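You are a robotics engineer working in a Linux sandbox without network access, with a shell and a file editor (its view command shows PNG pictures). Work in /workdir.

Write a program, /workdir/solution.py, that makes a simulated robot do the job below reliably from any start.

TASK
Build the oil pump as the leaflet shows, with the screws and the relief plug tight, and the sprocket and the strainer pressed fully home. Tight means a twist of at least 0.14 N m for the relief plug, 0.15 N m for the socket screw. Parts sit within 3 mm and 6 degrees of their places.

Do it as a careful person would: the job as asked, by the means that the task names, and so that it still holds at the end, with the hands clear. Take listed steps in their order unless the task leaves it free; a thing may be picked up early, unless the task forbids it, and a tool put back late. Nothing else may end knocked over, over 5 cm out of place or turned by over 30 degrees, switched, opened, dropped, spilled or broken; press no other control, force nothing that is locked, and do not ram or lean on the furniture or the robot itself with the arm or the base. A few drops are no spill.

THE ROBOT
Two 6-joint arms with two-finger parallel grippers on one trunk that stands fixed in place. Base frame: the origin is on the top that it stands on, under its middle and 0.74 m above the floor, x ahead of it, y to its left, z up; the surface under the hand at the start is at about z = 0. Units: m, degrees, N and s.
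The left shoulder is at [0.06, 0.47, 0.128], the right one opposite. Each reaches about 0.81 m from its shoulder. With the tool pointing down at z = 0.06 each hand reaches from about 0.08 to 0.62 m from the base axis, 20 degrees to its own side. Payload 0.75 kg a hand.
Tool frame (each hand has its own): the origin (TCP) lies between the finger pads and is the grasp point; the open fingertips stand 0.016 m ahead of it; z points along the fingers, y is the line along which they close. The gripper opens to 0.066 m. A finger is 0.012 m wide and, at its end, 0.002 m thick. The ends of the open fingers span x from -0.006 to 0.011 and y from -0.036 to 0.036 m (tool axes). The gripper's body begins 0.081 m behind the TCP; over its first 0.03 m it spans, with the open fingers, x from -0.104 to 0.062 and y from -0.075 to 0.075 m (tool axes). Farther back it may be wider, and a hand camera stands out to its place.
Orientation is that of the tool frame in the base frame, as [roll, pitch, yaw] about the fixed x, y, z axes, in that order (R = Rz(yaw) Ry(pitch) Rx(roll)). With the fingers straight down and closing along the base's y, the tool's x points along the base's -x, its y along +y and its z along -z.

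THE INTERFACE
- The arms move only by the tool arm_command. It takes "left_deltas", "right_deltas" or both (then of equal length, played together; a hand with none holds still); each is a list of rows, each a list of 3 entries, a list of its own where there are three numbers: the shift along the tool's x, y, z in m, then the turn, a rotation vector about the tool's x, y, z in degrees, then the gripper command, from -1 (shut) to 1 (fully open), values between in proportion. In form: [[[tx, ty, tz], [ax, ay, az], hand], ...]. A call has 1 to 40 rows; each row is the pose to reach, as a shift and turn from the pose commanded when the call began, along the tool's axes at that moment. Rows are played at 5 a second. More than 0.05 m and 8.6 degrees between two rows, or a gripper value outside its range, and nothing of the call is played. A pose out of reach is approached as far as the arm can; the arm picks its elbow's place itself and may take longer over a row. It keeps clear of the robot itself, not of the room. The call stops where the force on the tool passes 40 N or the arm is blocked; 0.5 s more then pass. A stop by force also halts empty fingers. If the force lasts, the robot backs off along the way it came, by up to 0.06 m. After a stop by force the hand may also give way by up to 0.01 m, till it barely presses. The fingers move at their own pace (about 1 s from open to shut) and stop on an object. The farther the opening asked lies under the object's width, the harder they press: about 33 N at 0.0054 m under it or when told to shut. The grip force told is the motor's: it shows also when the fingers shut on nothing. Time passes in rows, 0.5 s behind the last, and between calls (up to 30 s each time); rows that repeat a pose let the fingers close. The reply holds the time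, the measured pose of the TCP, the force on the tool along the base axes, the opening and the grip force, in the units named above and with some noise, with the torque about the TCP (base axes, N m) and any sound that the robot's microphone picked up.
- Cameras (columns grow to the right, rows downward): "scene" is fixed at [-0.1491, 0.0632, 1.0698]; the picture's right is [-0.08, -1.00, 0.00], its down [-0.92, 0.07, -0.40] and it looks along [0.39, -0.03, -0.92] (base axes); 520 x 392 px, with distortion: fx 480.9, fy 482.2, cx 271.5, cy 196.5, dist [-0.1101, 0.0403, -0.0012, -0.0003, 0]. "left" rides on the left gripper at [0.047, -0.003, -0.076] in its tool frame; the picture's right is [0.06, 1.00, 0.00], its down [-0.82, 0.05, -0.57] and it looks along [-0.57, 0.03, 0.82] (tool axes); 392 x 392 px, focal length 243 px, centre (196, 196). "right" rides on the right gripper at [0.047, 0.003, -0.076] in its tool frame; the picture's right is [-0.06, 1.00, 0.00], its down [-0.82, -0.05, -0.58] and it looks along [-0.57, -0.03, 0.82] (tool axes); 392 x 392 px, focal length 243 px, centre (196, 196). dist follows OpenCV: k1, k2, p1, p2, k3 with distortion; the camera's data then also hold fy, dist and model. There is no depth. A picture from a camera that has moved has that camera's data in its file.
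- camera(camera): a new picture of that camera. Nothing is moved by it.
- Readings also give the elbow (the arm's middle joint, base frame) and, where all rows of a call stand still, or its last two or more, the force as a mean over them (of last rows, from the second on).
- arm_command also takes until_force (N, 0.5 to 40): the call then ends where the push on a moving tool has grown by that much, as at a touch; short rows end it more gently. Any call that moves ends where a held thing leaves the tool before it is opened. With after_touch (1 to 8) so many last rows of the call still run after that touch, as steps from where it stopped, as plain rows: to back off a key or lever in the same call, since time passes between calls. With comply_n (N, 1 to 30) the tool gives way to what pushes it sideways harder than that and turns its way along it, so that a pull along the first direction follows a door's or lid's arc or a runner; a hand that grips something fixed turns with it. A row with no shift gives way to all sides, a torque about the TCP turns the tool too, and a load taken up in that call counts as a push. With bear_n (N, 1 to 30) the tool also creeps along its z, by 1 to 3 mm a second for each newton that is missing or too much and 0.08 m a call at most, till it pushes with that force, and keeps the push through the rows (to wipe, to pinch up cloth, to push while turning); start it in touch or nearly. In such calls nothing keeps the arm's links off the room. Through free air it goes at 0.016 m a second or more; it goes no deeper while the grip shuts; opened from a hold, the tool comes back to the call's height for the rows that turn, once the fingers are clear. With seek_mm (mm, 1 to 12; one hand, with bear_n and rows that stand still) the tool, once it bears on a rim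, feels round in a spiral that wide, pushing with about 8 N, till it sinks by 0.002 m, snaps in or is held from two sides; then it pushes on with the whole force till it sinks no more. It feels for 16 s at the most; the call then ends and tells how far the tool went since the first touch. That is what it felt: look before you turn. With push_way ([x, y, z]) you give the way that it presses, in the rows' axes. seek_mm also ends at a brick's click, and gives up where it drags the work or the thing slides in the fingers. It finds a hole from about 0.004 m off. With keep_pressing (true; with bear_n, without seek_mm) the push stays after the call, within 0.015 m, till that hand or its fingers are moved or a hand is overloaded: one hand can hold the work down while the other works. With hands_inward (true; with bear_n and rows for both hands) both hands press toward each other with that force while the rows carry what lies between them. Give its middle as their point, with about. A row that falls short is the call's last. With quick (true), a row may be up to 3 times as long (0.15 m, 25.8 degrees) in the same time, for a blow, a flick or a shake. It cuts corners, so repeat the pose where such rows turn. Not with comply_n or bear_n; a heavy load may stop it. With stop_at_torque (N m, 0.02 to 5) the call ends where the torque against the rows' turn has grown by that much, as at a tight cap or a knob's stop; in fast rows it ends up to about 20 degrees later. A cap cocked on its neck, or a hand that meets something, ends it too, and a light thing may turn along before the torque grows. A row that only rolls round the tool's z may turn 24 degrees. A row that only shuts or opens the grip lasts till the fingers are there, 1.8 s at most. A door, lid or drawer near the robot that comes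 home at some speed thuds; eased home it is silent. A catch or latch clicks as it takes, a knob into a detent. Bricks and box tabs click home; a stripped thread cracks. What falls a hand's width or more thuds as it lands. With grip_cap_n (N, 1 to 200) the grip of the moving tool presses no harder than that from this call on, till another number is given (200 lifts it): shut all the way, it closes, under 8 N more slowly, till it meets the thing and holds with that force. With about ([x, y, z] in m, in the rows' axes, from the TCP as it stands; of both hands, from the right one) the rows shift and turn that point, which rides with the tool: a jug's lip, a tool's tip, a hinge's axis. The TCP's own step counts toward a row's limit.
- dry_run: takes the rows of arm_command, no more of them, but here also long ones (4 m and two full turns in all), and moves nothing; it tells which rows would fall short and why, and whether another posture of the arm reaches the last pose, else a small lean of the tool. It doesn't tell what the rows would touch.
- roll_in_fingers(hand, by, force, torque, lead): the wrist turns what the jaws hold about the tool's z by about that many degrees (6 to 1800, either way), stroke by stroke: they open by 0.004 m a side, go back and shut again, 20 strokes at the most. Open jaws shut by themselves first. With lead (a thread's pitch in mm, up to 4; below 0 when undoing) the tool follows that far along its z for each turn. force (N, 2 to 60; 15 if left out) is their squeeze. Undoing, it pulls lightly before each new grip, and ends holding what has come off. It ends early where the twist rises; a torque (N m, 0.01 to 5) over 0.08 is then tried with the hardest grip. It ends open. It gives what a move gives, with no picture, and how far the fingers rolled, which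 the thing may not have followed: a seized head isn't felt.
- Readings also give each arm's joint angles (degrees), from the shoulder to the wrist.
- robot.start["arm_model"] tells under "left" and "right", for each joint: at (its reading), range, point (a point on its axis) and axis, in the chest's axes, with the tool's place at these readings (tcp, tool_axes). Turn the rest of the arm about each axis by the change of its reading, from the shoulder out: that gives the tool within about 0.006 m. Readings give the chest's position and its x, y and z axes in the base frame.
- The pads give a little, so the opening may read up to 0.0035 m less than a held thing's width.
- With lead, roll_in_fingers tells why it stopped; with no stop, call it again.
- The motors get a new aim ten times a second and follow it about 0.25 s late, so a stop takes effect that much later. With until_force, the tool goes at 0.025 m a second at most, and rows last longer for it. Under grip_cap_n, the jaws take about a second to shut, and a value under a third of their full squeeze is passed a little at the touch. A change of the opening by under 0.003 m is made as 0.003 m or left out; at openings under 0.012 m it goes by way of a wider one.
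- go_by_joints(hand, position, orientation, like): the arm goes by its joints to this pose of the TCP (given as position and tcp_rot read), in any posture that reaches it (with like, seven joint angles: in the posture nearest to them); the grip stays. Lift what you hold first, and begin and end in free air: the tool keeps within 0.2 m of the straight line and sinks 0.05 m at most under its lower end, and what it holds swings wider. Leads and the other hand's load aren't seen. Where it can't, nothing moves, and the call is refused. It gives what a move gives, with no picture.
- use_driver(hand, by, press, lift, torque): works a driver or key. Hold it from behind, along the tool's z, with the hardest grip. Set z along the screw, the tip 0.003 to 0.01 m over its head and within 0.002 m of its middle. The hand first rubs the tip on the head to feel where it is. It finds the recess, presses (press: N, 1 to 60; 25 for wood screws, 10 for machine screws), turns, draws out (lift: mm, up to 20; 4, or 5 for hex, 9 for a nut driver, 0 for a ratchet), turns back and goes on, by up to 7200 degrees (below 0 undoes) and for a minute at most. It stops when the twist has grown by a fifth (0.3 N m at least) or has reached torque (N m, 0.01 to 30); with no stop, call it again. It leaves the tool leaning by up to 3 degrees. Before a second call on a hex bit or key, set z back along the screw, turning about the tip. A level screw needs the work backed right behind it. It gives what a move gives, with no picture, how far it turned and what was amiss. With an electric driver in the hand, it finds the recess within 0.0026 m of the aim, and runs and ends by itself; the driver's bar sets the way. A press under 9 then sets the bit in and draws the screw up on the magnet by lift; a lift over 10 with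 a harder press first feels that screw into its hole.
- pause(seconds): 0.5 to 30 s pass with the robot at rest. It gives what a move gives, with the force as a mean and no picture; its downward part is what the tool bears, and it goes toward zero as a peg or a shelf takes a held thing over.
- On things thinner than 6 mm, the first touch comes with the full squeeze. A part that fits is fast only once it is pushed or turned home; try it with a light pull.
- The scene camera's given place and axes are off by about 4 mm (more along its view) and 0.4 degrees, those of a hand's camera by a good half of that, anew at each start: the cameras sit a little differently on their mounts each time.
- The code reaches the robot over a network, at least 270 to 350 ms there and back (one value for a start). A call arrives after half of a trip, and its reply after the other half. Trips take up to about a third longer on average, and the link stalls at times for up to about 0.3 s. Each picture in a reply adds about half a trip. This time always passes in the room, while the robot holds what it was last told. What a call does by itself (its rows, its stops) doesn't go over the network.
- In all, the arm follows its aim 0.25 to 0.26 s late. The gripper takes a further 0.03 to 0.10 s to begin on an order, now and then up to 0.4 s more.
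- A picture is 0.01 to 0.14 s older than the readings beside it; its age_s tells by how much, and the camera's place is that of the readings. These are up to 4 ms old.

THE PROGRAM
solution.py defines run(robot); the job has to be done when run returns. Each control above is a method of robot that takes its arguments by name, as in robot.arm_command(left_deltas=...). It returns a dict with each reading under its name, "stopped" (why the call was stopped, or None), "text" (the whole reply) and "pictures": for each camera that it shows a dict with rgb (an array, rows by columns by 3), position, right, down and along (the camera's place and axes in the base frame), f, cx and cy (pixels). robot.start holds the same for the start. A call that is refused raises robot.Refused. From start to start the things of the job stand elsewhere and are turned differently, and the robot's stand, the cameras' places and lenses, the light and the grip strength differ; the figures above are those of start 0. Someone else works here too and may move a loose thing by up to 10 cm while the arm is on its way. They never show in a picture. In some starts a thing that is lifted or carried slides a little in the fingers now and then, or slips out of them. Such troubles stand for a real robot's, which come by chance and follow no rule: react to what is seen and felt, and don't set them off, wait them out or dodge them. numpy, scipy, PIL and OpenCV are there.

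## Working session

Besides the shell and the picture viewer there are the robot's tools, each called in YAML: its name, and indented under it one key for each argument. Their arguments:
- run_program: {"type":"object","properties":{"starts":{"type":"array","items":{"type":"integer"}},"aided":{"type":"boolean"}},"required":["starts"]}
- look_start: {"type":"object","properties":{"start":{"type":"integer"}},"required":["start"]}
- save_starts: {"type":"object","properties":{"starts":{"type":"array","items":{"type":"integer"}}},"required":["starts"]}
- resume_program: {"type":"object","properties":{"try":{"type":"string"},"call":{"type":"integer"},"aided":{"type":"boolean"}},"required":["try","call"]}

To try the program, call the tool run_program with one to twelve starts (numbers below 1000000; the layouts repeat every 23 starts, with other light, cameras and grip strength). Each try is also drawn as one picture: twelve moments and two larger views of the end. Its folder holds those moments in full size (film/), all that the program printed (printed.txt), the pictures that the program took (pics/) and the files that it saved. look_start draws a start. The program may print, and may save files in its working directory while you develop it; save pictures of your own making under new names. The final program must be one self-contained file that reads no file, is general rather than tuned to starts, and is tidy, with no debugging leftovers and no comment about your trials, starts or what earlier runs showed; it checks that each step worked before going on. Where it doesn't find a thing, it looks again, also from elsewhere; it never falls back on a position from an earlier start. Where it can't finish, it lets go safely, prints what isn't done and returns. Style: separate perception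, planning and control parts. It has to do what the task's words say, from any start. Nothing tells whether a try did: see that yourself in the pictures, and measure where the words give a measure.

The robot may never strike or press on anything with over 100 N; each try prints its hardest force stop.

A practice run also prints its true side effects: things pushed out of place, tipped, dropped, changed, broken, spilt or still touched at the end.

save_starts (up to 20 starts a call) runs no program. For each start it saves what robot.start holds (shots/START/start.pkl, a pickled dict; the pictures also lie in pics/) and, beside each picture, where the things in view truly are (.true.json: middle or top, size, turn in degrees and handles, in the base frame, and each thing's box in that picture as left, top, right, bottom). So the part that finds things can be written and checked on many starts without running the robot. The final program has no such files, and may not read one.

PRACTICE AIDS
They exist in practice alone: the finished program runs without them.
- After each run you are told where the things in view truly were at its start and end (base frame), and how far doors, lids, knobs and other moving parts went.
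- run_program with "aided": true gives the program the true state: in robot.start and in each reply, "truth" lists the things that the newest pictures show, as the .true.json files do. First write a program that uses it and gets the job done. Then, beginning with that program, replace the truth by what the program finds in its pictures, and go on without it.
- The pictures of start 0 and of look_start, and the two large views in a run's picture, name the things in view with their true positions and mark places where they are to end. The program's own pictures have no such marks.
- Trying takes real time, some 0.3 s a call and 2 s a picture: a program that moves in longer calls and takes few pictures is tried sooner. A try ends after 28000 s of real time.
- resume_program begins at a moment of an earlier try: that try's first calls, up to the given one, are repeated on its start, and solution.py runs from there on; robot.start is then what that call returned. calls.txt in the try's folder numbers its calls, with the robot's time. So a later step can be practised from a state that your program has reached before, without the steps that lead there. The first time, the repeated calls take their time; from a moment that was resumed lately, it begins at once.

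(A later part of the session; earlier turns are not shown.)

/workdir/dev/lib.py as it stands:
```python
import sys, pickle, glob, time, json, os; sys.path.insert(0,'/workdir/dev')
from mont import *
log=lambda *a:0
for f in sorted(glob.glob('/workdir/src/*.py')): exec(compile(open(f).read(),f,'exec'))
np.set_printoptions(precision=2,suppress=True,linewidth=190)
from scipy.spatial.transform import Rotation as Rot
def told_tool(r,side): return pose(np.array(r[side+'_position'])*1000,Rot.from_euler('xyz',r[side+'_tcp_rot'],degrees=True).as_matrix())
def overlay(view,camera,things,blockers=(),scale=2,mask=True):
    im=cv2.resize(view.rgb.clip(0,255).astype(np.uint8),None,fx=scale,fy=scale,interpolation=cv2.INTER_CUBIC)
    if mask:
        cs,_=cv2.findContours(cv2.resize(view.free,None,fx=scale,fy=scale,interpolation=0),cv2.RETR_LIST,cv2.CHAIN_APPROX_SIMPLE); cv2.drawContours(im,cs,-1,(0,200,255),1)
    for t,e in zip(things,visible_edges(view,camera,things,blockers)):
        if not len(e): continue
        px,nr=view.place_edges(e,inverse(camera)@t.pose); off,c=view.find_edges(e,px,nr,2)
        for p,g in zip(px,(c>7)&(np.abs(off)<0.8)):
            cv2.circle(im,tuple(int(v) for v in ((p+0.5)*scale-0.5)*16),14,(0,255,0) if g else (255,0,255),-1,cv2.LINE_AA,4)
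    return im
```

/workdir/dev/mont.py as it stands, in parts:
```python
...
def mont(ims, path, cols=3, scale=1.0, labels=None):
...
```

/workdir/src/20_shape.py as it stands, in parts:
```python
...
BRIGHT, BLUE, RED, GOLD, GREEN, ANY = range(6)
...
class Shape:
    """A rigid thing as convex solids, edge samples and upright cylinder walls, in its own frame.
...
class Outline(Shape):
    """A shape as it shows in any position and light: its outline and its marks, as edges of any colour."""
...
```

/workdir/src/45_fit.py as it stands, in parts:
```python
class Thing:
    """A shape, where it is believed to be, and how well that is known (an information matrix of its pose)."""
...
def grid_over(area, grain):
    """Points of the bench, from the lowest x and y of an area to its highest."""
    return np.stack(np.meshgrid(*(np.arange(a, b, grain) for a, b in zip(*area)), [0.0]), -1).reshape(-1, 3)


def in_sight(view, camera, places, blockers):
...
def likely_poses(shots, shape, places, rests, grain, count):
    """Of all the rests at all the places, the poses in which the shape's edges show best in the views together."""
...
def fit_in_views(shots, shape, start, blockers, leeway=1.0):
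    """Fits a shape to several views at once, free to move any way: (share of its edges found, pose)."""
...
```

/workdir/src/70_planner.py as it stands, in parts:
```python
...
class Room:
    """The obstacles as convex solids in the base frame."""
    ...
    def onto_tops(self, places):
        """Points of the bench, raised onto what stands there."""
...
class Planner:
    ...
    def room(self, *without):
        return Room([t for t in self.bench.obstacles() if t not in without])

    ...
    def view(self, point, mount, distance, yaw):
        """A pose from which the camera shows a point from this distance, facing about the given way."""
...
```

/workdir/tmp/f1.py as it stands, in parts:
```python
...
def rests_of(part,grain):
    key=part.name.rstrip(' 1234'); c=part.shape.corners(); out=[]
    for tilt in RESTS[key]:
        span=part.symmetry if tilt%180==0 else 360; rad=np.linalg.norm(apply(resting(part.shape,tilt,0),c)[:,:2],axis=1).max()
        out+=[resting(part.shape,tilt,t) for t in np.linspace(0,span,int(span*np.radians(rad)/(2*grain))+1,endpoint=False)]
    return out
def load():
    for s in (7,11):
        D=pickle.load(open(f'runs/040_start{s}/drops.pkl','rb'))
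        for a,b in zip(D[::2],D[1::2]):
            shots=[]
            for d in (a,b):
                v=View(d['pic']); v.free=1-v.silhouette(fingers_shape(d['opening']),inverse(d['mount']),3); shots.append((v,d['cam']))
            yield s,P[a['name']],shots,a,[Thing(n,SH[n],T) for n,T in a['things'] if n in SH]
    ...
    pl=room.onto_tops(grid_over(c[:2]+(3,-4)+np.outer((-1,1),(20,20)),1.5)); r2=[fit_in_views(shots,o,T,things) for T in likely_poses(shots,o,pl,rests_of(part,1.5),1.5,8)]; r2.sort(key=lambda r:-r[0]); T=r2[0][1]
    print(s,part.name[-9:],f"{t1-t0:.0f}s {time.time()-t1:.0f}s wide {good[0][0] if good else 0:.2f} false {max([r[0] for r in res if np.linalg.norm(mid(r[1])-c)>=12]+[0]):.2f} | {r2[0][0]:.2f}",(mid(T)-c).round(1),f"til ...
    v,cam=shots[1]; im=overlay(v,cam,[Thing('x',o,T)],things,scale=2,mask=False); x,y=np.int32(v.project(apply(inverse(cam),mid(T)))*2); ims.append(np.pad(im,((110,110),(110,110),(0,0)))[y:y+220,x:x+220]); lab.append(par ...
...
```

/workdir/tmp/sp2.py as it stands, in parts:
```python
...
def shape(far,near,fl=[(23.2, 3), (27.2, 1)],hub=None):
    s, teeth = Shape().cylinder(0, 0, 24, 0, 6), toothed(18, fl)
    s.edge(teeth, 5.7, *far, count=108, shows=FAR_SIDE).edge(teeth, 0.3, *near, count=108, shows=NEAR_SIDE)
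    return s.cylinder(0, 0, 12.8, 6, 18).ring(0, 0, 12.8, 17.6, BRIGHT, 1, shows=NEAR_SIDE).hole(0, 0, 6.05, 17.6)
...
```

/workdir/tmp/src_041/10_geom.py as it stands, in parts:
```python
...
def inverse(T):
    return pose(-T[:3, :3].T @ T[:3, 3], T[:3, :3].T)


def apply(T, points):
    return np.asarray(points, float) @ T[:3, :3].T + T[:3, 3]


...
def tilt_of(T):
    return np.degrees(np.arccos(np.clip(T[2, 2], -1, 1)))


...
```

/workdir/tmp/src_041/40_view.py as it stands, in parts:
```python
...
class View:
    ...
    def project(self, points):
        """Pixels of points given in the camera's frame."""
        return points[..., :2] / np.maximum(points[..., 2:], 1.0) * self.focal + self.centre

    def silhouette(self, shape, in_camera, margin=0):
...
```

View /workdir/tmp/a.png

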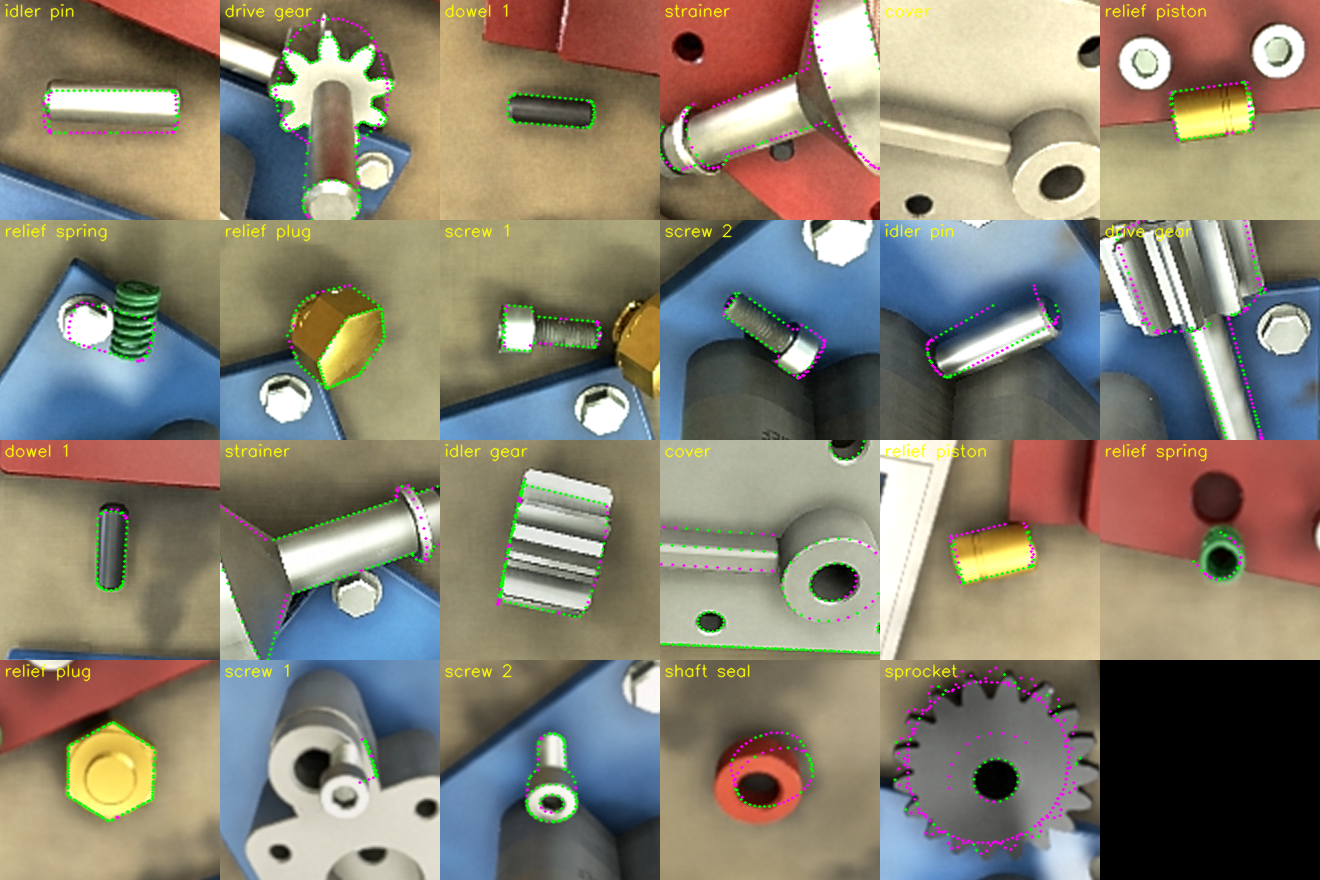

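```bash
cd /workdir && cat > tmp/f2.py <<'E'
__name__='x'; exec(open('tmp/f1.py').read())
import copy
def solid_mask(view,in_camera,solids,margin):
    s=Shape(); s.solids=solids; return view.silhouette(s,in_camera,margin)>0
def strange(view,camera,things):
    back=inverse(camera); body,lt,rt=things[:3]
    plate=solid_mask(view,back@body.pose,body.shape.solids[:1],0); tray=solid_mask(view,back@lt.pose,lt.shape.solids[:2],0)|solid_mask(view,back@rt.pose,rt.shape.solids[:2],0)
    known=view.free==0
    for t,k in zip(things,[1,2,2]+[0]*50): known|=solid_mask(view,back@t.pose,t.shape.solids[k:],1)
    L=np.log(view.smooth+12); f=np.dstack([L[...,0]-L[...,1],L[...,2]-L[...,1]]); lum=L[...,1]
    d=np.full(lum.shape,9.0,np.float32)
    for m in (plate,tray,~plate&~tray):
        own=np.float32(m&~known)
        if own.sum()<50: continue
        feat=np.dstack([f,lum]); med=np.median(feat[own>0],axis=0); 
        w=own*(np.linalg.norm((feat-med)*(1,1,0.25),axis=2)<0.2)
        mu=(cv2.GaussianBlur(feat*w[...,None],(0,0),20)+0.02*med)/(cv2.GaussianBlur(w,(0,0),20)+0.02)[...,None]
        dl=lum-mu[...,2]; spread=0.1+0.35*np.linalg.norm(med[:2])
        dd=np.linalg.norm(f-mu[...,:2],axis=2)/spread+np.maximum(dl-0.1,0)/0.4+np.maximum(-dl-0.6,0)/0.6
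        d=np.where(cv2.dilate(np.uint8(m),np.ones((7,7)))>0,np.minimum(d,dd),d)
    F=cv2.morphologyEx(np.float32(np.clip((d-0.35)/0.8,0,1)*~known),cv2.MORPH_OPEN,np.ones((3,3)))
    out=copy.copy(view); out.rgb=np.dstack([F*100]*3); out.smooth=cv2.GaussianBlur(out.rgb,(0,0),0.8); out.free=np.uint8(~known); return out
if len(sys.argv)>1:
  ims=[];lab=[]
  for s,part,shots,d,things in load():
    v,cam=shots[0]; o=strange(v,cam,things); x,y=np.int32(v.project(apply(inverse(cam),d['centre']))); im=np.uint8(o.rgb*2.5); im[o.free==0]=(0,0,120)
    ims.append(np.pad(im,((100,100),(100,100),(0,0)))[y:y+200,x:x+200]); lab.append(part.name)
  mont(ims,'tmp/a.png',6,1,lab)
E
python tmp/f2.py 1
```

```text
(no output)
```

View /workdir/tmp/a.png

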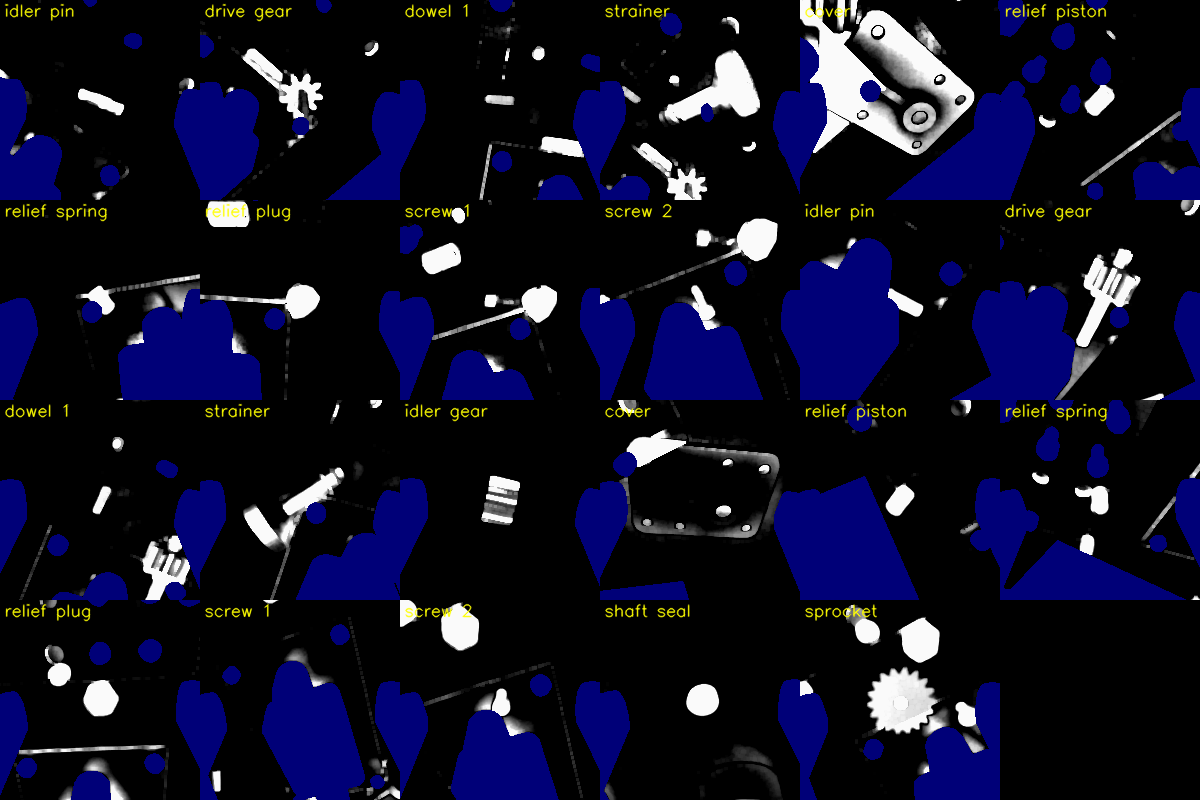

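```bash
cd /workdir
cat > tmp/f3.py <<'E'
import sys; A=sys.argv[1:]; sys.argv=sys.argv[:1]
exec(open('tmp/f2.py').read())
class Blob(Outline):
    def __init__(s,shape): s.solids=shape.solids; s.samples=np.zeros((0,12)); s.walls=[]
    def edges_from(s,eye):
        e=Outline.edges_from(s,eye); e[:,9:11]=BRIGHT,1; return e
def region(shots,shape,T):
    tot=[]
    for v,cam in shots:
        m=v.silhouette(shape,inverse(cam)@T); o=cv2.dilate(m,np.ones((9,9)))-cv2.dilate(m,np.ones((3,3))); F=v.rgb[...,0]/100
        a=(m*v.free)>0; b=(o*v.free)>0
        tot.append((F[a].sum()/max(a.sum(),0.6*m.sum(),1))-(F[b].mean() if b.any() else 1))
    return np.mean(tot)
ims=[];lab=[]
for s,part,shots,d,things in load():
    raw=shots; shots=[(strange(v,cam,things),cam) for v,cam in shots]
    t0=time.time(); c=d['centre']; o=Blob(part.shape); room=Room(things[:3]); grain=2.2
    pl=room.onto_tops(grid_over(c[:2]+(23,-31)+np.outer((-1,1),(130,130)),grain)); pl=pl[in_sight(*shots[0],pl,things[3:5])]
    rs=rests_of(part,grain); res=[(region(shots[:1],o,T),T) for T in likely_poses(shots[:1],o,pl,rs,grain,12)]; res.sort(key=lambda r:-r[0]); t1=time.time()
    mid=lambda T:apply(T,(0,0,part.height/2)); good=[r for r in res if np.linalg.norm(mid(r[1])-c)<12]
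    pl=room.onto_tops(grid_over(c[:2]+(3,-4)+np.outer((-1,1),(20,20)),1.5)); r2=[fit_in_views(shots,o,T,things,0.4) for T in likely_poses(shots,o,pl,rests_of(part,1.5),1.5,8)]
    r2=[(region(shots,o,T),T,sh) for sh,T in r2]; r2.sort(key=lambda r:-r[0]); T=r2[0][1]
    print(s,part.name[-9:],f"{t1-t0:.0f}s wide {good[0][0] if good else 0:.2f} false {max([r[0] for r in res if np.linalg.norm(mid(r[1])-c)>=12]+[0]):.2f} | {r2[0][0]:.2f} {r2[0][2]:.2f}",(mid(T)-c).round(1),f"tilt {tilt_of(T):.0f}/{d['truth']['tilt']} next {max([r[0] for r in r2 if r[1][:3,2]@T[:3,2]<0.9]+[0]):.2f}",flush=True)
    v,cam=raw[1]; im=overlay(v,cam,[Thing('x',Outline(part.shape),T)],things,scale=2,mask=False); x,y=np.int32(v.project(apply(inverse(cam),mid(T)))*2); ims.append(np.pad(im,((110,110),(110,110),(0,0)))[y:y+220,x:x+220]); lab.append(part.name)
mont(ims,'tmp/a.png',6,1,lab)
E
python tmp/f3.py
```

```text
7 idler pin 2s wide 0.70 false 0.41 | 0.69 0.50 [ 0.9 -1.7 -2. ] tilt 92/90 next 0.68
7 rive gear 4s wide 0.42 false 0.58 | 0.55 0.27 [ 0.4 -0.4  0.6] tilt 2/0 next 0.54
7 dowel 1 1s wide 0.57 false 0.56 | 0.73 0.78 [-0.6 -0.5 -3.8] tilt 91/90 next 0.73
7 strainer 5s wide 0.87 false 0.50 | 0.82 0.64 [ 0.9 -0.1 -0.4] tilt 74/75 next 0.19
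7 cover 10s wide 0.32 false 0.45 | 0.23 0.39 [ -7.9  -1.  -13. ] tilt 176/10 next 0.10
7 ef piston 1s wide 0.93 false 0.91 | 0.94 0.92 [ 0.  -1.5  1.5] tilt 90/90 next 0.94
7 ef spring 1s wide 0.83 false 0.81 | 0.75 0.61 [-1.  -0.1 -0.7] tilt 86/89 next 0.74
7 lief plug 3s wide 0.88 false 0.00 | 0.90 0.70 [ 0.6 -0.8 -1.2] tilt 45/47 next 0.88
7 screw 1 1s wide 0.31 false 0.70 | 0.36 0.31 [7.2 0.6 7.5] tilt 174/81 next 0.33
7 screw 2 1s wide 0.54 false 0.59 | 0.73 0.62 [0.  0.7 0.5] tilt 84/81 next 0.60
11 idler pin 1s wide 0.90 false 0.58 | 0.50 0.65 [-1.1  1.4  4.2] tilt 89/90 next 0.50
11 rive gear 5s wide 0.69 false 0.54 | 0.63 0.50 [ 0.6 -0.2  4.3] tilt 96/90 next 0.33
11 dowel 1 1s wide 0.72 false 0.74 | 0.82 0.82 [ 0.2  0.1 -1.5] tilt 97/90 next 0.81
11 strainer 5s wide 0.55 false 0.32 | 0.56 0.30 [ 1.3 -1.9  0. ] tilt 74/76 next 0.00
11 dler gear 2s wide 0.57 false 0.35 | 0.60 0.49 [-0.4  2.1  3.1] tilt 93/90 next 0.60
11 cover 13s wide 0.07 false 0.11 | 0.06 0.43 [-4.2 -5.2 -3.2] tilt 5/7 next 0.00
11 ef piston 1s wide 0.92 false 0.27 | 0.94 0.80 [ 0.2 -1.1 -0. ] tilt 84/90 next 0.93
11 ef spring 1s wide 0.86 false 0.94 | 0.84 0.53 [-0.7 -0.9 -0.1] tilt 3/0 next 0.60
11 lief plug 3s wide 0.91 false 0.00 | 0.92 0.76 [-1.7 -0.7  1. ] tilt 50/180 next 0.92
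11 screw 1 1s wide 0.00 false 0.82 | 0.38 0.42 [-12.   13.3 -55.7] tilt 179/0 next 0.33
11 screw 2 1s wide 0.77 false 0.76 | 0.82 0.76 [-0.8 -1.6  2.5] tilt 1/0 next 0.67
11 haft seal 1s wide 0.98 false 0.42 | 0.96 0.61 [-2.4 -2.   1.7] tilt 7/0 next 0.94
11 sprocket 0s wide 0.69 false 0.29 | 0.59 0.19 [ 1.9  0.2 -1.6] tilt 179/180 next 0.58
```

```bash
cd /workdir && cat > tmp/pz.py <<'E'
import sys; sys.argv=sys.argv[:1]
exec(open('tmp/f2.py').read())
ims=[]
for s,part,shots,d,things in load():
    if part.name in('relief piston','relief plug') or (part.name=='strainer' and s==11):
        v,cam=shots[1]; x,y=np.int32(v.project(apply(inverse(cam),d['centre']+(np.array([20,12,0]) if part.name=='strainer' else 0)))); r=30 if part.name!='strainer' else 60
        ims.append(cv2.resize(np.asarray(v.rgb.clip(0,255),np.uint8)[y-r:y+r,x-r:x+r],(240,240),interpolation=cv2.INTER_CUBIC)); print(part.name,np.linalg.norm(cam[:3,3]-d['centre'])/243*2*r/240)
mont(ims,'tmp/a.png',5)
E
python tmp/pz.py
```

```text
relief piston 0.1445843260962509
relief plug 0.14517733452775058
strainer 0.2883241037130089
relief piston 0.14508360374206683
relief plug 0.14358132539836685
```

View /workdir/tmp/a.png

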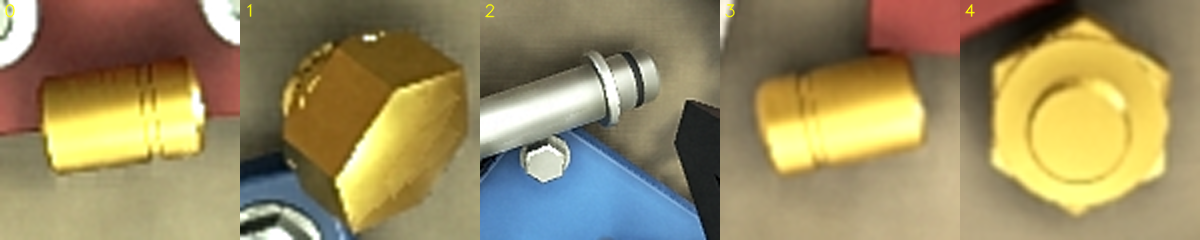

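```bash
cd /workdir && ls && wc -l src/*
```

```text
__pycache__
dev
old
pics
runs
shots
solution.py
src
start0
tmp
    13 src/00_head.py
   139 src/10_geom.py
   128 src/20_shape.py
   172 src/30_things.py
    70 src/35_parts.py
    88 src/40_view.py
   247 src/45_fit.py
    50 src/55_bench.py
    48 src/57_overview.py
    71 src/60_chain.py
    63 src/62_calibration.py
   232 src/65_arm.py
    47 src/67_eye.py
   202 src/70_planner.py
   341 src/80_hand.py
   180 src/90_job.py
  2091 total
```

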